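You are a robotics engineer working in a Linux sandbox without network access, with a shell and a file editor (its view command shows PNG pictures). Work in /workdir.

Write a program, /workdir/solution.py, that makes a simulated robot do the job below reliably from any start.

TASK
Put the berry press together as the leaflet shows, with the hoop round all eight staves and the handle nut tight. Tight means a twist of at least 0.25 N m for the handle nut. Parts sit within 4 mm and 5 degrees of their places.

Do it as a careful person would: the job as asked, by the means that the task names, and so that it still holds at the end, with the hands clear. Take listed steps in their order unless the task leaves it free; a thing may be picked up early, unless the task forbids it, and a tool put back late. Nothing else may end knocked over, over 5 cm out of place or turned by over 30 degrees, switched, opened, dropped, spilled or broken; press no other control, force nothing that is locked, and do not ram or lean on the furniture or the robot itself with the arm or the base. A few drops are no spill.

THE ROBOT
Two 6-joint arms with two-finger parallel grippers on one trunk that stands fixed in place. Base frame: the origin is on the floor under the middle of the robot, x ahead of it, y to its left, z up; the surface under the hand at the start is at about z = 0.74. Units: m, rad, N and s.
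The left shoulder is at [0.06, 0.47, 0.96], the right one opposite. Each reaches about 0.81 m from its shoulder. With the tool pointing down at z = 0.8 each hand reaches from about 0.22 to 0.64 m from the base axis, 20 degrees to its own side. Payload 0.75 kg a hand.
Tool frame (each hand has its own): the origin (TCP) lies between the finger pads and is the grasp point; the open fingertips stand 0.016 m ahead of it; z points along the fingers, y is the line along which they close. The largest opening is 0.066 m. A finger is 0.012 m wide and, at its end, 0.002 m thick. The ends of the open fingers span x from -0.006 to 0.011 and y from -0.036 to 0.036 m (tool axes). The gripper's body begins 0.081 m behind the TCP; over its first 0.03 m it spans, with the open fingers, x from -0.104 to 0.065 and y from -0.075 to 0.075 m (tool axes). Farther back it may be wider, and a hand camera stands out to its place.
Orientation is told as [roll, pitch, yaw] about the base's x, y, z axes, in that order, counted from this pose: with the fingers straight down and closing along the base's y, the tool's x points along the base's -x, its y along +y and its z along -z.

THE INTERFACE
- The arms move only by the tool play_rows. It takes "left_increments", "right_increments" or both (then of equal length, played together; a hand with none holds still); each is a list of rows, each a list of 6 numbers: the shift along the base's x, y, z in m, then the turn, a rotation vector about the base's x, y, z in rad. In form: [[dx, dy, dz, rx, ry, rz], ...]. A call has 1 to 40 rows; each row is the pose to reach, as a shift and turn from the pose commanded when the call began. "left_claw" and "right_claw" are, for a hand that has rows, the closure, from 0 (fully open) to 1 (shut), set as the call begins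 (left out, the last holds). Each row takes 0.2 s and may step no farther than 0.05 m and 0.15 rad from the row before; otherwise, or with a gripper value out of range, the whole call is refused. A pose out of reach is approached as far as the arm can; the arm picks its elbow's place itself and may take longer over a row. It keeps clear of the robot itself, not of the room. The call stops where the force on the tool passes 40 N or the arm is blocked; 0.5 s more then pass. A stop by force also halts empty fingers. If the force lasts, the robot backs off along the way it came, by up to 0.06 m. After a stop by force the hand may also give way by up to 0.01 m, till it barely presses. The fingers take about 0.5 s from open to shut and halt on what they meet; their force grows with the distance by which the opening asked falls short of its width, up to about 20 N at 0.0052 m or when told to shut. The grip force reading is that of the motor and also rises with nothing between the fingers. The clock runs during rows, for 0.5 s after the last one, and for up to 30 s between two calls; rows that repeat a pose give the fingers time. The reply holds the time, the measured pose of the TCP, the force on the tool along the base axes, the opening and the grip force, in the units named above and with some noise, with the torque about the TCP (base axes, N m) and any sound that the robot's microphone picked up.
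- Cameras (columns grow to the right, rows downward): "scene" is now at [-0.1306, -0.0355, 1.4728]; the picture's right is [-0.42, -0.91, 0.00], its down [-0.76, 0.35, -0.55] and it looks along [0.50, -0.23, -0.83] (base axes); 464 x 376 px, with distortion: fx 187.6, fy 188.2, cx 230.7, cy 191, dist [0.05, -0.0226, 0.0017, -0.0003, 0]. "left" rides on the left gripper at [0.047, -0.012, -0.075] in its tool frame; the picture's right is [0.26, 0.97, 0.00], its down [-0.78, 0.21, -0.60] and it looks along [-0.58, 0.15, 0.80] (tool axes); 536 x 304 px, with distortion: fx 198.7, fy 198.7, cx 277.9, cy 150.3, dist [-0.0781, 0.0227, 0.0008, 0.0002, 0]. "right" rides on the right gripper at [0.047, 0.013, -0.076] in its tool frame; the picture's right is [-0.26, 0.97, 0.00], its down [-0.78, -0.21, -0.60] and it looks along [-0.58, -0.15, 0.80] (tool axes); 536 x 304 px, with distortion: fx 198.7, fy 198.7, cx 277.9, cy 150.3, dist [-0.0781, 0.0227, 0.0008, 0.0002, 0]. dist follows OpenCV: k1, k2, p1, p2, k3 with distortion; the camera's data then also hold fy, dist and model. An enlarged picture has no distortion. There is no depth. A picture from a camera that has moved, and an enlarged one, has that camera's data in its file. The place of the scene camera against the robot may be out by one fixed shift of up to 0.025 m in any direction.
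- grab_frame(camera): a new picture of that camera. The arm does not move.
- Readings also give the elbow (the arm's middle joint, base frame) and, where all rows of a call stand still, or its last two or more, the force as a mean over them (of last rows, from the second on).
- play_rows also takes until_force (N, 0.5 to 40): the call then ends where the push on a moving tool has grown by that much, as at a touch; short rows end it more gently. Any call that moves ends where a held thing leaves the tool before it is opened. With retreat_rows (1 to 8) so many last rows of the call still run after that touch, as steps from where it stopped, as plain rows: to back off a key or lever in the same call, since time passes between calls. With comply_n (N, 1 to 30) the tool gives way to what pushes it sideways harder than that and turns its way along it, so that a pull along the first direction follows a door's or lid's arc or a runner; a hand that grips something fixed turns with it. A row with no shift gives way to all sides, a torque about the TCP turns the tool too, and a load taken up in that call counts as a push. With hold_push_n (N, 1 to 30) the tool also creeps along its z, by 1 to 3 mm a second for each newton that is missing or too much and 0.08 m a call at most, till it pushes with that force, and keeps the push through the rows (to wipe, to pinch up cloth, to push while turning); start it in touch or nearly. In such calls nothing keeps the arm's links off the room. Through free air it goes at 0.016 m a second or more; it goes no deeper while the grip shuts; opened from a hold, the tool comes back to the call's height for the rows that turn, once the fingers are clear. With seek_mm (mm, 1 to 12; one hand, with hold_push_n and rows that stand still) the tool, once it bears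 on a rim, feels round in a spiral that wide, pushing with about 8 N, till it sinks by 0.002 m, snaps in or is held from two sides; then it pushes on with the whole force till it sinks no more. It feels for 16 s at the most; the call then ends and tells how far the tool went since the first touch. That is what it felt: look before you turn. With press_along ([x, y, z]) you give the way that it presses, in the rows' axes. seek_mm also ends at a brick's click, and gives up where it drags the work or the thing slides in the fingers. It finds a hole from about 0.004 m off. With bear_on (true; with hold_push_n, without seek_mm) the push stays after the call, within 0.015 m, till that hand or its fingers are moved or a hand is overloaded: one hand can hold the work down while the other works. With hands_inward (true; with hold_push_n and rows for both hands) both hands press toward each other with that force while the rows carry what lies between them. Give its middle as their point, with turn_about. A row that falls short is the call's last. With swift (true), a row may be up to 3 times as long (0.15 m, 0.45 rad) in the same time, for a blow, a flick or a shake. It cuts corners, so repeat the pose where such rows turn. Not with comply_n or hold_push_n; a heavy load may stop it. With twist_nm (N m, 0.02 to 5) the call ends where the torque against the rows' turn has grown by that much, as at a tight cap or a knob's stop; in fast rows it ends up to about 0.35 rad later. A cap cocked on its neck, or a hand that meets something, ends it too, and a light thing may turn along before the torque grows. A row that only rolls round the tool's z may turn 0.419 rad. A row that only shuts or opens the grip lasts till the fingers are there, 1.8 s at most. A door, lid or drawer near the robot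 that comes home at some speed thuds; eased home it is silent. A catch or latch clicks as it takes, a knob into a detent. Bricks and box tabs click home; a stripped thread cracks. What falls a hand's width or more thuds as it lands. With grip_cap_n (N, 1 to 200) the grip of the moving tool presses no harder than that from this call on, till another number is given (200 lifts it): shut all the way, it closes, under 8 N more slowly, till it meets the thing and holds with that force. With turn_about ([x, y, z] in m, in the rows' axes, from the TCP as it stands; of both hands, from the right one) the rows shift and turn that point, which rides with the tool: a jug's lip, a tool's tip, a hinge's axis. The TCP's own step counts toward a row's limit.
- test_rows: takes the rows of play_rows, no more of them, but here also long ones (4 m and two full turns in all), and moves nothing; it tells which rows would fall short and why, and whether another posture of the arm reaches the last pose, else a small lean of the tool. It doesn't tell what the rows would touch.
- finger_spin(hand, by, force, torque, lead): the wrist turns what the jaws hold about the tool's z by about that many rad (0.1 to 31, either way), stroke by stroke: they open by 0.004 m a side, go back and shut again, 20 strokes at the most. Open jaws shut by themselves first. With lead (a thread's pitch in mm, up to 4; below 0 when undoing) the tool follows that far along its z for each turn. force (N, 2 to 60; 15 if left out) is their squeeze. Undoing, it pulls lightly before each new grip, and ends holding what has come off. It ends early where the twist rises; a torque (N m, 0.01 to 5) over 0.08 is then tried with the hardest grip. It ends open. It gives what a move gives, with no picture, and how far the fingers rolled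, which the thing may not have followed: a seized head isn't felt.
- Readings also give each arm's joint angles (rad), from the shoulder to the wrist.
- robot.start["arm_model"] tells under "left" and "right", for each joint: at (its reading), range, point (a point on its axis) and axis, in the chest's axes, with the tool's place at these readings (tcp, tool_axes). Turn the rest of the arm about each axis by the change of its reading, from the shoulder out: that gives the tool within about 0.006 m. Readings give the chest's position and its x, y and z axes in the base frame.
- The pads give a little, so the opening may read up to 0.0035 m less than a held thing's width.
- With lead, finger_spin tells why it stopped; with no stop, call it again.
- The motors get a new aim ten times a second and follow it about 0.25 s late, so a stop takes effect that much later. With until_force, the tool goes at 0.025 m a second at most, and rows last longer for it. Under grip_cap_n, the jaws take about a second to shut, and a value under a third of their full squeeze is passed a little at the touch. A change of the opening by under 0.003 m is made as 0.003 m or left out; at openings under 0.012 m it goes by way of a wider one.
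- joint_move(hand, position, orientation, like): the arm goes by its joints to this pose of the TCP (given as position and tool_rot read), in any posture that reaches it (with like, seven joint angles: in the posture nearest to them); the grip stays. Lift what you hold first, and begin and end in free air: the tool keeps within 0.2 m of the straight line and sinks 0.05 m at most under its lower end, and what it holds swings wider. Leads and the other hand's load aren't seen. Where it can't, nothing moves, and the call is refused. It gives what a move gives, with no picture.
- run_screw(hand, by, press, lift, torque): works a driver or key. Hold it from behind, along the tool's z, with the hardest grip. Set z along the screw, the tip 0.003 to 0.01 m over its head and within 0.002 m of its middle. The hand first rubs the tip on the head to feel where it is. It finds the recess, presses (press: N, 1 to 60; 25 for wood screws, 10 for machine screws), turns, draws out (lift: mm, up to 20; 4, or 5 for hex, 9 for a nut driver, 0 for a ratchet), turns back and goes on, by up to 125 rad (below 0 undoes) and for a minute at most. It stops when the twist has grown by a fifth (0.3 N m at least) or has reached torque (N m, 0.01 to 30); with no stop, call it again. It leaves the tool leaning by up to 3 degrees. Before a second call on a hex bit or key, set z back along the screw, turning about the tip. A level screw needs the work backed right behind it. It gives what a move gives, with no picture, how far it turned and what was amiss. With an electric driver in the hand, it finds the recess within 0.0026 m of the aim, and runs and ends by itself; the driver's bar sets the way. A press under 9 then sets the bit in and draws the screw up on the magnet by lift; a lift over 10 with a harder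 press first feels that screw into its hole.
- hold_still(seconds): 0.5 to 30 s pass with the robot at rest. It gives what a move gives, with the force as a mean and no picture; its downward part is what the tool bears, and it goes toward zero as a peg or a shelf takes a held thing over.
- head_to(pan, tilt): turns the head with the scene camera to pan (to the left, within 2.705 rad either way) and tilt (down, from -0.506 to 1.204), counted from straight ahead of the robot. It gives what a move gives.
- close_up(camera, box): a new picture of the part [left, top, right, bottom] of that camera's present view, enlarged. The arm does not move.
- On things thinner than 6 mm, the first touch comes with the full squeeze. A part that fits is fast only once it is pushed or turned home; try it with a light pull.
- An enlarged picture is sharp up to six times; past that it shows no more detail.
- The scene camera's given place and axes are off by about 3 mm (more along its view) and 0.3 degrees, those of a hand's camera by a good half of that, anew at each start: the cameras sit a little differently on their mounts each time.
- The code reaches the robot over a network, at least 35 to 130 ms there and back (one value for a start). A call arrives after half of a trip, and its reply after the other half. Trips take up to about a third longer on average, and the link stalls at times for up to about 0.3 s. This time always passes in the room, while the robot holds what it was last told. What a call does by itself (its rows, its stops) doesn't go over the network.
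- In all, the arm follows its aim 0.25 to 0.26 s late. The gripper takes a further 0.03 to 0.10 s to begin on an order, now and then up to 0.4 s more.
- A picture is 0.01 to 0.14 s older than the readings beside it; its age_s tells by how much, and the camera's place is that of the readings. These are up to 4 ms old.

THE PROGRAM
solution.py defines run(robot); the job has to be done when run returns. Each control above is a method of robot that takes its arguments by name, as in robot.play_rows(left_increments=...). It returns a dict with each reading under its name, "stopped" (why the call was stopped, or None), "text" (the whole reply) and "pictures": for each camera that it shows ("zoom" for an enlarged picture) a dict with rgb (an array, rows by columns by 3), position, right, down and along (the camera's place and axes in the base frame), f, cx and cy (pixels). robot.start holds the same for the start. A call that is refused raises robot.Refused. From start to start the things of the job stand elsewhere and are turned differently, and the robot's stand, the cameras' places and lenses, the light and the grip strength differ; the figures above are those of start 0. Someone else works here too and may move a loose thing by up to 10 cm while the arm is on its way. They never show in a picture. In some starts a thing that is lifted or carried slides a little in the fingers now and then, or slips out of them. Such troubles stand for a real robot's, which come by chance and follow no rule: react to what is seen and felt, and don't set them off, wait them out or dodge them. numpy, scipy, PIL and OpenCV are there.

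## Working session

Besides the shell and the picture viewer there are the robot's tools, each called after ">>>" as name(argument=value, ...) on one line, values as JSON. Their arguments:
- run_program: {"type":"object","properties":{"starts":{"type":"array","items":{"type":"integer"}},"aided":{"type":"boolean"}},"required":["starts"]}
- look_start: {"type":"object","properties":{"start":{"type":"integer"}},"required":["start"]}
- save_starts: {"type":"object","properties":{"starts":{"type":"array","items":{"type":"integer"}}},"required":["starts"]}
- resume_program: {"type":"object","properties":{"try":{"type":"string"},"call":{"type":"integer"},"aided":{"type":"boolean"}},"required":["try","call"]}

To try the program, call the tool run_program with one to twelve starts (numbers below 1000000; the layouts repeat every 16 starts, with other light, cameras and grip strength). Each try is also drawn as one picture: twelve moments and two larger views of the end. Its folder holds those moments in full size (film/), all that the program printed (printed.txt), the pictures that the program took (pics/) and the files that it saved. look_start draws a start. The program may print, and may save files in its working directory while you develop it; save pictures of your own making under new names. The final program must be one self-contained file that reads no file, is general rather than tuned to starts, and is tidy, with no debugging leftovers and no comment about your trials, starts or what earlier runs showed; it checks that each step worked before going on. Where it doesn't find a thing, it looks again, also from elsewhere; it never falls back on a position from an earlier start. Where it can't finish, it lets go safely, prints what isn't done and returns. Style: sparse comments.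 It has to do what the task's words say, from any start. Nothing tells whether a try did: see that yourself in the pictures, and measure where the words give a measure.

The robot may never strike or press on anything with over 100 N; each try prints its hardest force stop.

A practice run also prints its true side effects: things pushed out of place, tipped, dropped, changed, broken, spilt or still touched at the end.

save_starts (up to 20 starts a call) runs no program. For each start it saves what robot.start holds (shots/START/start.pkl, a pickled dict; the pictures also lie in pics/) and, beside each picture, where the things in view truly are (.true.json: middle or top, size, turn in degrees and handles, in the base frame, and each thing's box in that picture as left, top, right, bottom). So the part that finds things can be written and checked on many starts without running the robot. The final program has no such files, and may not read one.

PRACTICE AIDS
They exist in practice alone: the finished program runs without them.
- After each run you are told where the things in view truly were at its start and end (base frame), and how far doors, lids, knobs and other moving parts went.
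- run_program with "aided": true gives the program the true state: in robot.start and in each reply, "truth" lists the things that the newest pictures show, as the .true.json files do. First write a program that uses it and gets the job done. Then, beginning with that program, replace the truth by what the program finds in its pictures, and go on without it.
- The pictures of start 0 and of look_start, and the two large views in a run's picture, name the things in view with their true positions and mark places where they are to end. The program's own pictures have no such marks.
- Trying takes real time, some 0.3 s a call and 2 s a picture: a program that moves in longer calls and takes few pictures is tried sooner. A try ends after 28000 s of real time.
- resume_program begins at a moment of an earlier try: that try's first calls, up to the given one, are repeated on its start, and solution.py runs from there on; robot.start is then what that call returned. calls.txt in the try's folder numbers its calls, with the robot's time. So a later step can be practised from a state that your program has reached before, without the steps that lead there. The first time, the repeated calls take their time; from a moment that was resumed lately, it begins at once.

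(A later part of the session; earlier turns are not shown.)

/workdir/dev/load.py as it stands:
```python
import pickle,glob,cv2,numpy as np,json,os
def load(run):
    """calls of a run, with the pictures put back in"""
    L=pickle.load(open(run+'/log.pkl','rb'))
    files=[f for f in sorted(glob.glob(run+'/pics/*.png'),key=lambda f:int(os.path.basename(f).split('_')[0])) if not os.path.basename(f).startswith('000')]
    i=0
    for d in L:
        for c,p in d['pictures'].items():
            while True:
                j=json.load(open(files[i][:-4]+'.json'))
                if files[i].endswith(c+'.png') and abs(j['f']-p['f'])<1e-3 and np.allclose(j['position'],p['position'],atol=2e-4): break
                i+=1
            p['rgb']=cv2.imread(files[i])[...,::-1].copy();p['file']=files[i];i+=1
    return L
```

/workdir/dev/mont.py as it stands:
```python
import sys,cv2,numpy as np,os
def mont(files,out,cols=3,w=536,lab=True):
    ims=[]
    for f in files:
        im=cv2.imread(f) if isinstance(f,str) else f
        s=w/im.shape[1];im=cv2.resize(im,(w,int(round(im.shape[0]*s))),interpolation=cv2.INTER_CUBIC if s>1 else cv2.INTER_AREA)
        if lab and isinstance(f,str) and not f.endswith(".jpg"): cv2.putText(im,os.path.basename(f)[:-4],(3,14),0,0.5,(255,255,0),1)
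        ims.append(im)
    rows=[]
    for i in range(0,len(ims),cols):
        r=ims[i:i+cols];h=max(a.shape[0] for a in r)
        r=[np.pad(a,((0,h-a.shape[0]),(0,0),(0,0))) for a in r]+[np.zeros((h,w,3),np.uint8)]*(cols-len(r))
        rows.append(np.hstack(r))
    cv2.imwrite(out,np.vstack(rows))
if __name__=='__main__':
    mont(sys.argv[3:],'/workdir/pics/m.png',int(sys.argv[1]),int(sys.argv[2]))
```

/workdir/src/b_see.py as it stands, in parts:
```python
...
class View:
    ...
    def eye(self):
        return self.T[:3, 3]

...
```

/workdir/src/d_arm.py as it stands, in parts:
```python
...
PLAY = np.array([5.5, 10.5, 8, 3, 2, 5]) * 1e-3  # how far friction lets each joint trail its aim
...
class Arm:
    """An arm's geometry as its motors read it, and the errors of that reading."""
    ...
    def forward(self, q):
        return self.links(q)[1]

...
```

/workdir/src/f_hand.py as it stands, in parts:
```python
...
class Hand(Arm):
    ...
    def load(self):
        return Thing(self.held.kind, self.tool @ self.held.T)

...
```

View /workdir/pics/m.png

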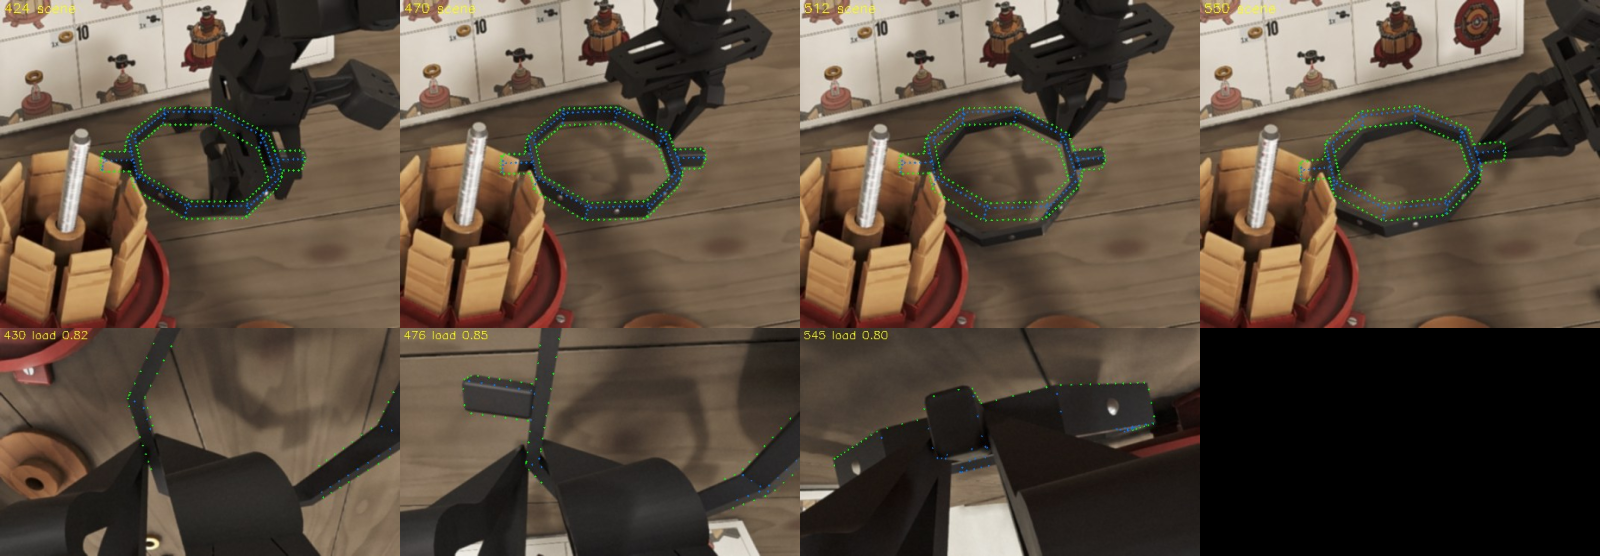

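```bash
cd /workdir; export OMP_NUM_THREADS=1 OPENBLAS_NUM_THREADS=1
cat > dev/an9.py <<'E'
from lib import *
a=Arm('right')
for s in (7,14):
    M=pickle.load(open('/workdir/runs/011_start%d/moves.pkl'%s,'rb'))
    tau=[];lag=[];Q=[]
    for tag,qs,q,F in M:
        J=(a.forward(q+np.eye(6)*1e-5)[:,:3,3]-a.forward(q)[:3,3])/1e-5
        tau.append(J@F);lag.append((qs[-1]-q)*1e3);Q.append(q)
    tau,lag,Q=map(np.array,(tau,lag,Q));g=np.arange(len(Q))//11
    for j in range(5):
        A=np.c_[tau[:,j],np.eye(12)[g]];c=np.linalg.lstsq(A,lag[:,j],rcond=None)[0];print(s,j,'mrad/Nm %.2f'%c[0],'res %.2f'%(A@c-lag[:,j]).std(),'tau sd %.2f mean %.2f'%(tau[:,j].std(),tau[:,j].mean()),'offs',c[1:].round(0))
    def res(p,j):
        return np.array([(Q[i,j]-Q[i-1,j])*1e3-((u:=p[0]*tau[i-1,j]+p[2]+(M[i][1][-1][j]-M[i-1][1][-1][j])*1e3)-np.clip(u,-p[1],p[1])) for i in range(1,len(M)) if M[i][0]=='small'])
    for j in range(3):
        r=least_squares(res,[-2,PLAY[j]*1e3,0],args=(j,));print('  pred',j,r.x,r.fun.std())
E
python3 dev/an9.py
```

```text
7 0 mrad/Nm -6.69 res 4.02 tau sd 0.54 mean -0.10 offs [ 2.  1.  3. -1. -1. -1. -1. -4. -1. -0. -1.  1.]
7 1 mrad/Nm -2.58 res 7.68 tau sd 0.95 mean 0.33 offs [-11. -10. -22. -15. -10. -23. -19. -14.  -9. -24. -21. -16.]
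7 2 mrad/Nm -2.29 res 4.28 tau sd 2.14 mean 0.19 offs [-12.  -9. -12. -12.  -9.  -5.  -7. -10.  -9.  -6.  -9.   1.]
7 3 mrad/Nm 0.01 res 2.84 tau sd 0.18 mean -0.00 offs [ 3.  0. -0.  1.  2.  2.  7.  5. -2.  1.  2.  1.]
7 4 mrad/Nm -0.23 res 3.15 tau sd 1.51 mean 0.02 offs [-2.  1.  1. -0.  1. -4. -2. -1.  0. -3. -1. -4.]
  pred 0 [-6.86  5.43  0.33] 3.081367163000389
  pred 1 [-3.33 10.38  1.3 ] 6.464459138418524
  pred 2 [-2.31  7.03 -0.03] 3.8957279452949445
14 0 mrad/Nm -5.04 res 3.41 tau sd 0.48 mean 0.06 offs [-0.  3. -1.  0.  0. -2.  1. -4. -1. -1. -2.  0.]
14 1 mrad/Nm -3.08 res 6.85 tau sd 0.98 mean 0.36 offs [ -7. -20. -15. -14. -12.  -7.  -8. -20.  -7. -11. -16. -12.]
14 2 mrad/Nm -2.86 res 2.49 tau sd 2.24 mean 0.14 offs [-10. -13. -12. -10. -10. -10. -13. -10.  -7.  -9. -11. -11.]
14 3 mrad/Nm -2.48 res 3.77 tau sd 0.21 mean 0.01 offs [ 0. -2.  1.  2.  2.  4.  4.  3.  1.  1.  5. -4.]
14 4 mrad/Nm 0.21 res 2.45 tau sd 1.30 mean -0.03 offs [ 3.  1. -2. -2. -3.  2.  2.  1.  1.  0. -5. -0.]
  pred 0 [-5.51  4.57 -0.46] 2.9995543664146735
  pred 1 [-4.49  8.75  1.06] 5.755664573903788
  pred 2 [-3.01  8.42  0.5 ] 2.494129221030381
```

```bash
cd /workdir && ls -la . src dev runs && wc -l src/* dev/*
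```

```text
.:
total 152
drwxr-xr-x  9 agent agent   4096 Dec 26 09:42 .
drwxr-xr-x 22 root  root    4096 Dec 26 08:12 ..
drwxr-xr-x  2 agent agent   4096 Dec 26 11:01 __pycache__
drwxr-xr-x  2 agent agent   4096 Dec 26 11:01 dev
drwxr-xr-x  2 agent agent   4096 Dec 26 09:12 pics
drwxr-xr-x 37 agent agent   4096 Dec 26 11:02 runs
drwxr-xr-x 18 agent agent   4096 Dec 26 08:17 shots
-rw-r--r--  1 agent agent 107605 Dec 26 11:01 solution.py
drwxr-xr-x  2 agent agent   4096 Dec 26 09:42 src
drwxr-xr-x  3 agent agent   4096 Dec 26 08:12 start0
-rw-r--r--  1 agent agent    573 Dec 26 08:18 tab.py

dev:
total 8992
drwxr-xr-x 2 agent agent    4096 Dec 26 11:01 .
drwxr-xr-x 9 agent agent    4096 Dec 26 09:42 ..
-rw-r--r-- 1 agent agent     911 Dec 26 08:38 an1.py
-rw-r--r-- 1 agent agent     386 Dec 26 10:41 an10.py
-rw-r--r-- 1 agent agent    2330 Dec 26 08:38 an2.py
-rw-r--r-- 1 agent agent     831 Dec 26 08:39 an3.py
-rw-r--r-- 1 agent agent    1122 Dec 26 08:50 an4.py
-rw-r--r-- 1 agent agent     653 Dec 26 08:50 an5.py
-rw-r--r-- 1 agent agent     386 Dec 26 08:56 an6.py
-rw-r--r-- 1 agent agent     774 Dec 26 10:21 an7.py
-rw-r--r-- 1 agent agent     317 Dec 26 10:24 an8.py
-rw-r--r-- 1 agent agent     931 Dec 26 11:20 an9.py
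-rwxr-xr-x 1 agent agent     476 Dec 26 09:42 build.sh
-rw-r--r-- 1 agent agent  359355 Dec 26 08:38 bundle.pkl
-rw-r--r-- 1 agent agent 8050789 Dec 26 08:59 col.pkl
-rw-r--r-- 1 agent agent     776 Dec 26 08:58 col.py
-rw-r--r-- 1 agent agent    2587 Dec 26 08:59 col2.py
-rw-r--r-- 1 agent agent  538972 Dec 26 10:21 deckrows.pkl
-rw-r--r-- 1 agent agent     949 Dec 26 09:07 dims.py
-rw-r--r-- 1 agent agent    2751 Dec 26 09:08 dims2.py
-rw-r--r-- 1 agent agent     946 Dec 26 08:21 e1.py
-rw-r--r-- 1 agent agent     923 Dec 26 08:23 e2.py
-rw-r--r-- 1 agent agent    2279 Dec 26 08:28 e3.py
-rw-r--r-- 1 agent agent    2006 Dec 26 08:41 e4.py
-rw-r--r-- 1 agent agent    1092 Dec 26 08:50 e5.py
-rw-r--r-- 1 agent agent     395 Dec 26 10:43 ed.py
-rw-r--r-- 1 agent agent    2556 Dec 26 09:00 fing.py
-rw-r--r-- 1 agent agent    6392 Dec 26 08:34 geo_base.py
-rw-r--r-- 1 agent agent    2268 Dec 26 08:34 geo_base2.py
-rwxr-xr-x 1 agent agent     291 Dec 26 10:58 lg.sh
-rw-r--r-- 1 agent agent    3009 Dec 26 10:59 lib.py
-rw-r--r-- 1 agent agent     717 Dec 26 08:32 load.py
-rw-r--r-- 1 agent agent     774 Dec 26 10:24 m1.py
-rw-r--r-- 1 agent agent    2049 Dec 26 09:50 m2.py
-rw-r--r-- 1 agent agent    1969 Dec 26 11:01 m3.py
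-rw-r--r-- 1 agent agent     826 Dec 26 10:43 mont.py
-rw-r--r-- 1 agent agent    2132 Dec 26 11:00 shapefit.py
-rw-r--r-- 1 agent agent     657 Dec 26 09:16 t1.py
-rw-r--r-- 1 agent agent     944 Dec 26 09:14 t2.py
-rw-r--r-- 1 agent agent     578 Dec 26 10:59 t3.py
-rw-r--r-- 1 agent agent    1056 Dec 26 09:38 t_cal.py
-rw-r--r-- 1 agent agent    1155 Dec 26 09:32 t_map.py
-rw-r--r-- 1 agent agent    3192 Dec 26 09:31 t_plan.py
-rw-r--r-- 1 agent agent    1686 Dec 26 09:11 t_survey.py
-rw-r--r-- 1 agent agent    3917 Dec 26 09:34 world0.pkl
-rw-r--r-- 1 agent agent    4061 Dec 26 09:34 world1.pkl
-rw-r--r-- 1 agent agent    3821 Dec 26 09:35 world10.pkl
-rw-r--r-- 1 agent agent    3751 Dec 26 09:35 world11.pkl
-rw-r--r-- 1 agent agent    3821 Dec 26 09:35 world12.pkl
-rw-r--r-- 1 agent agent    3917 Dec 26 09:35 world13.pkl
-rw-r--r-- 1 agent agent    3773 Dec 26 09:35 world14.pkl
-rw-r--r-- 1 agent agent    4013 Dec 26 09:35 world15.pkl
-rw-r--r-- 1 agent agent    3917 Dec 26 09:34 world2.pkl
-rw-r--r-- 1 agent agent    3931 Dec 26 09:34 world3.pkl
-rw-r--r-- 1 agent agent    3869 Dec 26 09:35 world4.pkl
-rw-r--r-- 1 agent agent    3965 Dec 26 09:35 world5.pkl
-rw-r--r-- 1 agent agent    3917 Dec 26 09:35 world6.pkl
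-rw-r--r-- 1 agent agent    4061 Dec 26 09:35 world7.pkl
-rw-r--r-- 1 agent agent    4013 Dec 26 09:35 world8.pkl
-rw-r--r-- 1 agent agent    3917 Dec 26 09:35 world9.pkl
-rw-r--r-- 1 agent agent    4186 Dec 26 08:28 xlib.py
-rw-r--r-- 1 agent agent    7579 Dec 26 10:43 zdev.py

runs:
total 148
drwxr-xr-x 37 agent agent 4096 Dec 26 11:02 .
drwxr-xr-x  9 agent agent 4096 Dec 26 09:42 ..
drwxr-xr-x  3 agent agent 4096 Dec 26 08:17 002_start1
drwxr-xr-x  4 agent agent 4096 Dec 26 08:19 003_start2
drwxr-xr-x  4 agent agent 4096 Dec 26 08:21 004_start2
drwxr-xr-x  4 agent agent 4096 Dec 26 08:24 005_start0
drwxr-xr-x  4 agent agent 4096 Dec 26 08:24 005_start1
drwxr-xr-x  4 agent agent 4096 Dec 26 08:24 005_start2
drwxr-xr-x  4 agent agent 4096 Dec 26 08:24 005_start3
drwxr-xr-x  4 agent agent 4096 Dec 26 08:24 005_start4
drwxr-xr-x  4 agent agent 4096 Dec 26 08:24 005_start5
drwxr-xr-x  4 agent agent 4096 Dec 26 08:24 005_start6
drwxr-xr-x  4 agent agent 4096 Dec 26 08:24 005_start7
drwxr-xr-x  4 agent agent 4096 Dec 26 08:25 006_start10
drwxr-xr-x  4 agent agent 4096 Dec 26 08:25 006_start11
drwxr-xr-x  4 agent agent 4096 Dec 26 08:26 006_start12
drwxr-xr-x  4 agent agent 4096 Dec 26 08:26 006_start13
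drwxr-xr-x  4 agent agent 4096 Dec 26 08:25 006_start14
drwxr-xr-x  4 agent agent 4096 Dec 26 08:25 006_start15
drwxr-xr-x  4 agent agent 4096 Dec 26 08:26 006_start8
drwxr-xr-x  4 agent agent 4096 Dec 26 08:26 006_start9
drwxr-xr-x  4 agent agent 4096 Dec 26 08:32 007_start4
drwxr-xr-x  4 agent agent 4096 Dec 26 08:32 007_start8
drwxr-xr-x  4 agent agent 4096 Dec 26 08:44 008_start8
drwxr-xr-x  4 agent agent 4096 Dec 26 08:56 009_start8
drwxr-xr-x  4 agent agent 4096 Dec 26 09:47 010_start14
drwxr-xr-x  4 agent agent 4096 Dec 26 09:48 010_start7
drwxr-xr-x  4 agent agent 4096 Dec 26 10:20 011_start14
drwxr-xr-x  4 agent agent 4096 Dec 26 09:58 011_start7
drwxr-xr-x  4 agent agent 4096 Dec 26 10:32 012_start14
drwxr-xr-x  4 agent agent 4096 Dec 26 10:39 012_start3
drwxr-xr-x  4 agent agent 4096 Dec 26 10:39 012_start5
drwxr-xr-x  4 agent agent 4096 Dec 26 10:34 012_start7
drwxr-xr-x  4 agent agent 4096 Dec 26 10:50 013_start14
drwxr-xr-x  4 agent agent 4096 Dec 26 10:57 013_start5
drwxr-xr-x  4 agent agent 4096 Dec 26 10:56 013_start7
drwxr-xr-x  4 agent agent 4096 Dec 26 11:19 014_start5

src:
total 88
drwxr-xr-x 2 agent agent  4096 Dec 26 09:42 .
drwxr-xr-x 9 agent agent  4096 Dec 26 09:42 ..
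-rw-r--r-- 1 agent agent  9520 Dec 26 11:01 a_geom.py
-rw-r--r-- 1 agent agent  8770 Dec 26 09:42 b_see.py
-rw-r--r-- 1 agent agent  8581 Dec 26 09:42 c_find.py
-rw-r--r-- 1 agent agent  8037 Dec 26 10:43 d_arm.py
-rw-r--r-- 1 agent agent  7432 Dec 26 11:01 e_plan.py
-rw-r--r-- 1 agent agent 11019 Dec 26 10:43 f_hand.py
-rw-r--r-- 1 agent agent 12976 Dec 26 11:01 g_job.py
    248 src/a_geom.py
    171 src/b_see.py
    163 src/c_find.py
    152 src/d_arm.py
    144 src/e_plan.py
    219 src/f_hand.py
    267 src/g_job.py
     16 dev/an1.py
      7 dev/an10.py
     38 dev/an2.py
     15 dev/an3.py
     23 dev/an4.py
     10 dev/an5.py
      7 dev/an6.py
     19 dev/an7.py
      8 dev/an8.py
     15 dev/an9.py
      8 dev/build.sh
   3253 dev/bundle.pkl
  14129 dev/col.pkl
     10 dev/col.py
     47 dev/col2.py
   1558 dev/deckrows.pkl
     15 dev/dims.py
     40 dev/dims2.py
     21 dev/e1.py
     19 dev/e2.py
     42 dev/e3.py
     36 dev/e4.py
     20 dev/e5.py
      5 dev/ed.py
     49 dev/fing.py
    100 dev/geo_base.py
     40 dev/geo_base2.py
      3 dev/lg.sh
     40 dev/lib.py
     14 dev/load.py
     17 dev/m1.py
     33 dev/m2.py
     31 dev/m3.py
     16 dev/mont.py
     42 dev/shapefit.py
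     10 dev/t1.py
     16 dev/t2.py
      8 dev/t3.py
     15 dev/t_cal.py
     16 dev/t_map.py
     50 dev/t_plan.py
     23 dev/t_survey.py
      8 dev/world0.pkl
      7 dev/world1.pkl
      7 dev/world10.pkl
     11 dev/world11.pkl
      9 dev/world12.pkl
     13 dev/world13.pkl
      5 dev/world14.pkl
     10 dev/world15.pkl
     11 dev/world2.pkl
      3 dev/world3.pkl
     19 dev/world4.pkl
      3 dev/world5.pkl
      7 dev/world6.pkl
      7 dev/world7.pkl
      8 dev/world8.pkl
      2 dev/world9.pkl
     78 dev/xlib.py
    123 dev/zdev.py
  21579 total
```

```bash
cd /workdir && cat src/a_geom.py src/b_see.py
```

```text
"""Assembles the berry press: looks, picks, carries and fits each part in the leaflet's order."""
import itertools

import cv2
import numpy as np
from scipy import ndimage
from scipy.optimize import least_squares
from scipy.spatial import ConvexHull
from scipy.spatial.transform import Rotation

MM, DEG = 1e-3, np.pi / 180
TABLE = 0.74
X, Y, Z = np.eye(3)


class Trouble(Exception):
    """A step did not work as planned."""


# ---------------------------------------------------------------- poses

def norm(v):
    return np.linalg.norm(v, axis=-1)


def unit(v):
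    return v / np.maximum(norm(v)[..., None], 1e-15)


def dot(a, b):
    return (a * b).sum(-1)


def wrap(a, period=2 * np.pi):
    return (a + period / 2) % period - period / 2


def skew(v):
    return np.cross(np.eye(3), v[..., None, :])


def rot(vector):
    K, angle = skew(unit(vector)), norm(vector)[..., None, None]
    return np.eye(3) + np.sin(angle) * K + (1 - np.cos(angle)) * (K @ K)


def rotvec(R):
    return Rotation.from_matrix(R[..., :3, :3].reshape(-1, 3, 3)).as_rotvec().reshape(R.shape[:-2] + (3,))


def pose(p=(0, 0, 0), R=None):
    p, R = np.asarray(p, float), np.eye(3) if R is None else R
    T = np.zeros(np.broadcast_shapes(p.shape[:-1], R.shape[:-2]) + (4, 4))
    T[..., :3, :3], T[..., :3, 3], T[..., 3, 3] = R, p, 1
    return T


def spin(axis, angle):
    return pose(R=rot(np.multiply.outer(angle, axis)))


def inv(T):
    return np.linalg.inv(T)


def apply(T, points):
    return points @ np.swapaxes(T[..., :3, :3], -1, -2) + T[..., None, :3, 3]


def nudged(T, x):
    """T shifted by x[:3] and turned about its origin by x[3:], in the outer axes."""
    return pose(T[..., :3, 3] + x[..., :3], rot(x[..., 3:]) @ T[..., :3, :3])


def offset(T, ref):
    """The inverse of nudged."""
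    return np.concatenate([T[..., :3, 3] - ref[..., :3, 3], rotvec(T @ inv(ref))], -1)


def raised(T, height):
    return pose(Z * height) @ T


def heading(T):
    return np.arctan2(T[..., 1, 0], T[..., 0, 0])


# ---------------------------------------------------------------- shapes (sizes in mm)

def slab(x0, x1, y0, y1, z0, z1):
    return np.array(list(itertools.product((x0, x1), (y0, y1), (z0, z1))), float)


def box(x, y, z0, z1):
    return slab(-x, x, -y, y, z0, z1)


def circle(r, z, n=None):
    n = n or 8 * int(2.5 + r / 12)
    a = (np.arange(n) + 0.5) * 2 * np.pi / n
    return np.c_[r * np.cos(a), r * np.sin(a), np.full(n, z)]


def drum(r, z0, z1):
    return np.r_[circle(r, z0), circle(r, z1)]


def ball(r, centre):
    return np.vstack([circle(r * np.cos(a), r * np.sin(a), 16) for a in np.linspace(-1.4, 1.4, 9)]) + centre


def around(points, n):
    return [apply(spin(Z, k * 2 * np.pi / n), points) for k in range(n)]


class Shape:
    """A union of convex pieces, with points sampled along its edges and bores."""

    def __init__(self, pieces, bores=(), step=3 * MM):
        self.pieces = [p * MM for p in pieces]
        self.planes, rows = [], []
        for corners in self.pieces:
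            hull = ConvexHull(corners)
            faces = hull.equations
            self.planes.append(np.unique(faces.round(7), axis=0))
            for i, k in np.argwhere(hull.neighbors > np.arange(len(faces))[:, None]):
                n1, n2 = faces[i, :3], faces[hull.neighbors[i, k], :3]
                if n1 @ n2 < 0.9999:
                    a, b = corners[np.delete(hull.simplices[i], k)]
                    n = max(1, round(norm(b - a) / step))
                    rows += [np.r_[a + (b - a) * (m + 0.5) / n, unit(b - a), n1, n2] for m in range(n)]
        for r, z, side in bores:
            for p in circle(r * MM, z * MM, max(20, int(6.3 * r * MM / step))):
                inward = -unit(p * [1, 1, 0])
                rows.append(np.r_[p, np.cross(Z, inward), side * Z, unit(inward - 3 * side * Z)])
        rows = np.array(rows)
        rows = rows[self.distance(rows[:, :3]) > -0.2 * MM]
        self.points, self.tangents, self.n1, self.n2 = np.split(rows, 4, axis=1)
        corners = np.vstack(self.pieces)
        self.corners = corners[ConvexHull(corners).vertices]
        self.centre = (corners.min(0) + corners.max(0)) / 2
        self.radius = norm(corners - self.centre).max()

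    def distance(self, points):
        """Signed distance, a little short near corners."""
        return np.min([(points @ f[:, :3].T + f[:, 3]).max(-1) for f in self.planes], axis=0)

    def hides(self, eye, points, grow=0.0):
        """Which of the lines from the eye to the points pass through the shape."""
        hit = np.zeros(len(points), bool)
        for f in self.planes:
            a, b = f[:, :3] @ eye + f[:, 3] - grow, (points - eye) @ f[:, :3].T
            t = -a / np.where(np.abs(b) < 1e-12, 1e-12, b)
            hit |= np.where(b < 0, t, 0).max(1).clip(0) < np.where(b >= 0, t, 1).min(1).clip(None, 1)
        return hit

    def edges(self, eye):
        """Visible edge points, their outward directions, and which lie on the outline or border a face."""
        ray = unit(eye - self.points)
        d1, d2 = dot(self.n1, ray), dot(self.n2, ray)
        smooth = dot(self.n1, self.n2) > 0.9
        keep = np.where(smooth, d1 * d2 < 0, np.maximum(d1, d2) > 0.03)
        keep[keep] = ~self.hides(eye, self.points[keep], -0.15 * MM)
        points, ray, n1, n2 = self.points[keep], ray[keep], self.n1[keep], self.n2[keep]
        first = (d1[keep] > 0) & ((d2[keep] <= 0) | (n1[:, 2] >= n2[:, 2]))
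        face, other = np.where(first[:, None], n1, n2), np.where(first[:, None], n2, n1)
        out = unit(np.cross(self.tangents[keep], ray))
        out *= np.sign(dot(out, other - face * dot(face, other)[:, None]) + 1e-9)[:, None]
        mean = n1 + n2
        out = np.where(smooth[keep, None], unit(mean - ray * dot(mean, ray)[:, None]), out)
        outline = ~self.hides(eye, points + out * 1.5 * MM - ray * 0.3)
        return points, out, outline, face


def stave_shape():
    return Shape([box(6, 18.5, 0, 80), np.r_[box(3, 16.5, 79, 96), box(1.2, 16.5, 100, 100)]])


def turned_shape(r, height, hub=None, plate=None, bore=8.4):
    pieces = [drum(r, 0, plate), drum(hub, plate - 1, height)] if hub else [drum(r, 0, height)]
    return Shape(pieces, [(bore, height, 1), (bore, 0, -1)], step=(2 + r / 40) * MM)


def hoop_shape(inner=62, outer=68, lug=6, reach=95.5, low=1, high=15):
    t = np.tan(np.pi / 8)
    side = np.array([(r, s * r * t, z) for r in (inner, outer) for s in (-1, 1) for z in (0, 16)])
    return Shape(around(side, 8) + around(slab(outer - 1, reach, -lug, lug, low, high), 2), step=5 * MM)


def nut_shape(hub=17.5, arm=5, knob=7.9, at=39, level=14.3, bore=8.1):
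    bar = drum(arm, -at, at)[:, [2, 0, 1]] + Z * level
    return Shape([drum(hub, 0, 24), bar, ball(knob, (at, 0, level)), ball(knob, (-at, 0, level))],
                 [(bore, 24, 1), (bore, 0, -1)], step=2.5 * MM)


def base_shape():
    return Shape([drum(97.1, 33.1, 52.4), slab(-117, -90, -15.3, 15.3, 29, 38.7)]
                 + around(slab(47.5, 68.4, -22, 22, 50, 57.8), 8) + around(slab(60, 112, -14.2, 14.2, 0, 5), 3),
                 [(91.7, 52.4, 1)], step=6 * MM)


def finger_shape(side):
    wrist = slab(-22.5, 22, 6, 25.5, -42.5, -42.5)
    heel = np.r_[slab(-22.5, 27.8, 6, 26.6, -45.8, -57.8)]
    pieces = [np.r_[slab(-2, 9, 0, 2.1, 16, 16), wrist], np.r_[wrist, heel], slab(-22, 21, 6, 26.6, -57.8, -81)]
    return Shape([p * [1, side, 1] for p in pieces], step=6 * MM)


class Kind:
    """A sort of thing: its shape, colour, and the ways it can rest on the table (turn, period of yaw)."""

    def __init__(self, name, shape, colour=None, count=0, rests=()):
        self.name, self.shape, self.colour, self.count = name, shape, colour, count
        self.rests = []
        for turn, period in rests:
            R = rot(turn)
            low = (shape.corners @ R.T)[:, 2].min()
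            self.rests.append((pose(-(R @ shape.centre) * [1, 1, 0] - Z * low, R), period))


class Thing:
    def __init__(self, kind, T, rest=0, score=0.0):
        self.kind, self.T, self.rest = kind, T, rest
        self.score, self.shown, self.rise = score, 1.0, 0.0

    @property
    def centre(self):
        return self.T[:3, :3] @ self.kind.shape.centre + self.T[:3, 3]

    def distance(self, points):
        return self.kind.shape.distance(apply(inv(self.T), points))


UP, ON_SIDE, OVER = 0 * X, Y * np.pi / 2, X * np.pi
STAVE = Kind("stave", stave_shape(), "wood", 8, [(UP, np.pi), (ON_SIDE, 2 * np.pi), (X * np.pi / 2, 2 * np.pi)])
SLEEVE = Kind("sleeve", turned_shape(17, 70), "wood", 1, [(UP, 0), (ON_SIDE, np.pi)])
DISC = Kind("pressing disc", turned_shape(48, 28, 22, 11.5), "wood", 1, [(UP, 0), (OVER, 0)])
SPACER = Kind("spacer", turned_shape(27, 18), "walnut", 2, [(UP, 0)])
HEAD = Kind("thrust head", turned_shape(28, 16, 18, 8.5), "red", 1, [(UP, 0), (OVER, 0)])
RING = Kind("brass ring", turned_shape(16, 8), "brass", 1, [(UP, 0)])
HOOP = Kind("hoop", hoop_shape(), "iron", 1, [(UP, np.pi)])
NUT = Kind("handle nut", nut_shape(), "iron", 1, [(UP, np.pi)])
PARTS = (STAVE, SLEEVE, DISC, SPACER, HEAD, RING, HOOP, NUT)
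RACK = Kind("rack", Shape([box(63, 99.3, 0, 28.7), box(66, 113.4, 0, 4.4)], step=8 * MM), "green", 1, [(UP, np.pi)])
PEG = Kind("peg", Shape([drum(13.5, 0, 5.5), drum(6, 4, 12.5)]), "green", 1, [(UP, 0)])
BASE = Kind("base", base_shape(), "red")
SCREW = Kind("screw", Shape([np.r_[drum(8, 50, 203), circle(5, 211, 16)]], step=6 * MM))
FINGERS = [Kind("finger", finger_shape(side), "iron") for side in (1, -1)]


# ---------------------------------------------------------------- seeing

def ramp(v, low, high):
    return np.clip((v - low) / (high - low), 0, 1)


# Memberships from brightness l and log(R/G), log(G/B), each counted from the table's own.
COLOURS = {
    "wood": lambda l, a, b: ramp(b + 0.3 * (l - 0.55).clip(0) * (b > 0), 0.06, 0.13) * ramp(a, 0.48, 0.38),
    "walnut": lambda l, a, b: ramp(a, 0.1, 0.17) * ramp(a, 0.5, 0.4) * ramp(b, -0.03, 0.03) * ramp(b, 0.24, 0.18) * ramp(l, 0.45, 0.2),
    "brass": lambda l, a, b: ramp(b - 0.6 * a - 0.12 * l.clip(-1, 0.4), 0.13, 0.22),
    "red": lambda l, a, b: ramp(a, 0.25, 0.42) * ramp(b, 0.12, 0.04),
    "iron": lambda l, a, b: ramp(-a - b, 0.11, 0.2) * ramp(l, 0.45, 0.15) * ramp(b - a, 0.09, 0.04),
    "green": lambda l, a, b: ramp(b - a, 0.03, 0.08) * ramp(a, -0.1, -0.16),
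    "white": lambda l, a, b: ramp(l, 0.25, 0.4) * ramp(a + b, -0.1, -0.16),
    "table": lambda l, a, b: ramp(np.hypot(a, b), 0.16, 0.1) * ramp(l, 0.65, 0.5),
}


class View:
    """An undistorted picture, the pose it was taken from and the things known to be in the way."""

    def __init__(self, rgb, T, f, centre, blockers=(), tint=None):
        self.T, self.f, self.centre, self.blockers = T, f, np.array(centre, float), list(blockers)
        self.size = np.array(rgb.shape[1::-1])
        self.rgb = cv2.GaussianBlur(rgb.astype(np.float32), (0, 0), 0.7) + 6
        soft = np.array(cv2.split(cv2.GaussianBlur(self.rgb - 6, (0, 0), 0.9)))
        r, g, b = np.log(soft + 4) + 0.55 * (soft / 255) ** 5  # undoes the camera's flattening of highlights
        self.features = np.array([(r + g + b) / 3, r - g, g - b])
        self.tint = self.table_tint(tint)
        self.features -= self.tint[:, None, None]
        self.maps = {}

    @property
    def eye(self):
        return self.T[:3, 3]

    def table_tint(self, known):
        grid = np.stack(np.meshgrid(*(np.arange(2, n, 5) for n in self.size)), -1).reshape(-1, 2)
        spots = self.on_plane(grid, TABLE)
        grid = grid[(np.abs(spots[:, :2] - [0.48, -0.22]) < [0.26, 0.62]).all(1) & (self.mask(self.blockers)[grid[:, 1], grid[:, 0]] == 0)]
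        found = self.features[:, grid[:, 1], grid[:, 0]].T
        tint = np.array([4.5, 0.16, 0.22]) if known is None else known
        for width in (0.2, 0.14, 0.1, 0.07) if known is None else (0.08, 0.06):
            near = norm(found[:, 1:] - tint[1:]) < width
            if near.sum() > 150:
                tint = np.median(found[near], axis=0)
        return tint.astype(np.float32)

    def colour(self, name):
        if name not in self.maps:
            self.maps[name] = COLOURS[name](*self.features).astype(np.float32)
        return self.maps[name]

    def project(self, points):
        local = (points - self.eye) @ self.T[:3, :3]
        return local[..., :2] / local[..., 2:].clip(0.003) * self.f + self.centre

    def on_plane(self, pixels, z):
        rays = np.c_[(pixels - self.centre) / self.f, np.ones(len(pixels))] @ self.T[:3, :3].T
        return self.eye + rays * ((z - self.eye[2]) / rays[:, 2:].clip(None, -1e-3))

    def scale(self, points):
        return self.f / ((points - self.eye) @ self.T[:3, 2]).clip(0.003)

    def holds(self, pixels, margin=3):
        return ((pixels > margin) & (pixels < self.size - 1 - margin)).all(-1)

    def at(self, image, pixels, outside=0):
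        u = np.rint(pixels.clip(0, self.size - 1)).astype(int)
        return np.where(self.holds(pixels, 0), image[u[..., 1], u[..., 0]], outside)

    def mask(self, things, grow=0):
        mask = np.zeros(self.size[::-1], np.uint8)
        for thing in things:
            for piece in thing.kind.shape.pieces:
                u = self.project(apply(thing.T, piece)).clip(-8000, 8000)
                cv2.fillConvexPoly(mask, cv2.convexHull((u * 8).astype(np.int32)), 1, shift=3)
        return cv2.dilate(mask, np.ones((2 * grow + 1,) * 2, np.uint8))

    def unhidden(self, points, others, grow=1.5 * MM):
        free = self.holds(self.project(points))
        for other in others:
            rays, to = unit(points - self.eye), other.centre - self.eye
            test = free & (norm(np.cross(rays, to)) < other.kind.shape.radius + grow)
            if test.any():
                back = inv(other.T)
                ends = apply(back, points[test] - rays[test] * 2 * grow)
                free[test] = ~other.kind.shape.hides(apply(back, self.eye)[0], ends, grow)
        return free


def match_edges(view, thing, reach, others):
    """For each visible model edge point, the likeliest picture edge along its normal."""
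    R = thing.T[:3, :3]
    points, out, outline, face = thing.kind.shape.edges(apply(inv(thing.T), view.eye)[0])
    points, out, top = apply(thing.T, points), out @ R.T, face @ R[2] > 0.7
    keep = view.unhidden(points, others + view.blockers)
    if keep.sum() < 4:
        return None
    points, out, outline, top = points[keep], out[keep], outline[keep], top[keep]
    u, scale = view.project(points), view.scale(points)
    normal = unit(view.project(points + out * 1e-4) - u)
    sigma = (reach * scale).clip(1.2)
    step = np.clip(np.median(sigma) / 7, 0.5, 3)
    span, side = max(1, round(1.1 / step)), max(1, round(2.6 / step))
    n = int(2.3 * min(sigma.max(), 2 * np.median(sigma)) / step) + side + span
    s = np.arange(-n, n + 1) * step
    line = (u[:, None] + normal[:, None] * s[:, None]).astype(np.float32)

    def across(image, k):
        values = cv2.remap(image, line, None, cv2.INTER_LINEAR, borderMode=cv2.BORDER_REPLICATE)
        return np.roll(values, k, 1), np.roll(values, -k, 1)

    inner, outer = across(view.rgb, span)
    change = 2 * (outer - inner) / (outer + inner)
    light = change.mean(2)
    strength = np.sqrt(light ** 2 + 6 * ((change - light[..., None]) ** 2).sum(2))
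    before, after = np.roll(strength, 1, 1), np.roll(strength, -1, 1)
    peak = (strength > before) & (strength >= after) & (np.abs(s) < (n - side - 0.5) * step)
    fitting = np.where(top[:, None], np.where(light < 0, 0.9, 0.2), 0.6)
    if thing.kind.colour:
        inner, outer = across(view.colour(thing.kind.colour), side)
        fitting = np.where(outline[:, None], 0.12 + 0.88 * inner * (1 - 0.6 * outer), fitting)
    merit = peak * ramp(strength, 0.03, 0.3) * fitting
    best = (merit * np.exp(-0.5 * (s / sigma[:, None]) ** 2)).argmax(1)
    pick = np.arange(len(u)), best
    curve = (before + after - 2 * strength)[pick].clip(None, -1e-6)
    shift = s[best] + step * (0.5 * (before - after)[pick] / curve).clip(-0.5, 0.5)
    plane = unit(np.cross(np.c_[u + normal * shift[:, None] - view.centre, np.full(len(u), view.f)],
                          np.c_[-normal[:, 1], normal[:, 0], 0 * shift])) @ view.T[:3, :3].T
    noise = np.hypot(0.25 * MM, 0.5 / scale)
    return points, plane, dot(plane, view.eye - points), merit[pick], noise, outline


def prior(shift, turn, frame=np.eye(4), pivot=np.zeros(3)):
    """Information on a motion about a pivot, from spreads (mm, degrees) in a frame's axes."""
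    A = np.kron(np.eye(2), frame[:3, :3].T)
    A[:3, 3:] = A[:3, :3] @ skew(pivot - frame[:3, 3])
    return A.T @ np.diag(np.r_[np.broadcast_to(shift, 3) * MM, np.broadcast_to(turn, 3) * DEG] ** -2.0) @ A


class Fit:
    """Moves things as one body, about the first one's centre, until their edges meet those in the views."""

    def __init__(self, views, things, belief, reaches, others=()):
        self.pivot, self.x = things[0].centre, np.zeros(6)
        self.info, self.support, self.seen = np.zeros((6, 6)), 0.0, 0
        for reach in np.array(reaches) * MM:
            moved = [Thing(t.kind, self.motion @ t.T) for t in things]
            found = [match_edges(view, t, reach, [m for m in moved if m is not t] + list(others)) for view in views for t in moved]
            found = [f for f in found if f]
            if not found:
                return
            points, plane, gap, merit, noise, outline = (np.concatenate(c) for c in zip(*found))
            J = np.c_[plane, np.cross(points - self.pivot - self.x[:3], plane)]
            tolerance, dx = np.hypot(reach / 2.5, noise), np.zeros(6)
            for _ in range(4):
                weight = merit / (1 + ((gap - J @ dx) / tolerance) ** 2) / tolerance ** 2 / 4
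                self.info = (J.T * weight) @ J
                dx = np.linalg.solve(self.info + belief, J.T @ (weight * gap) - belief @ self.x)
            self.x = self.x + dx
        good = ramp(merit, 0.1, 0.4) * ramp(np.abs(gap - J @ dx) / noise, 3.2, 1.6)
        share = np.where(outline, 1, 0.4)
        self.support, self.seen = good @ share / share.sum(), len(good)

    @property
    def motion(self):
        return pose(self.pivot + self.x[:3], rot(self.x[3:])) @ pose(-self.pivot)
```

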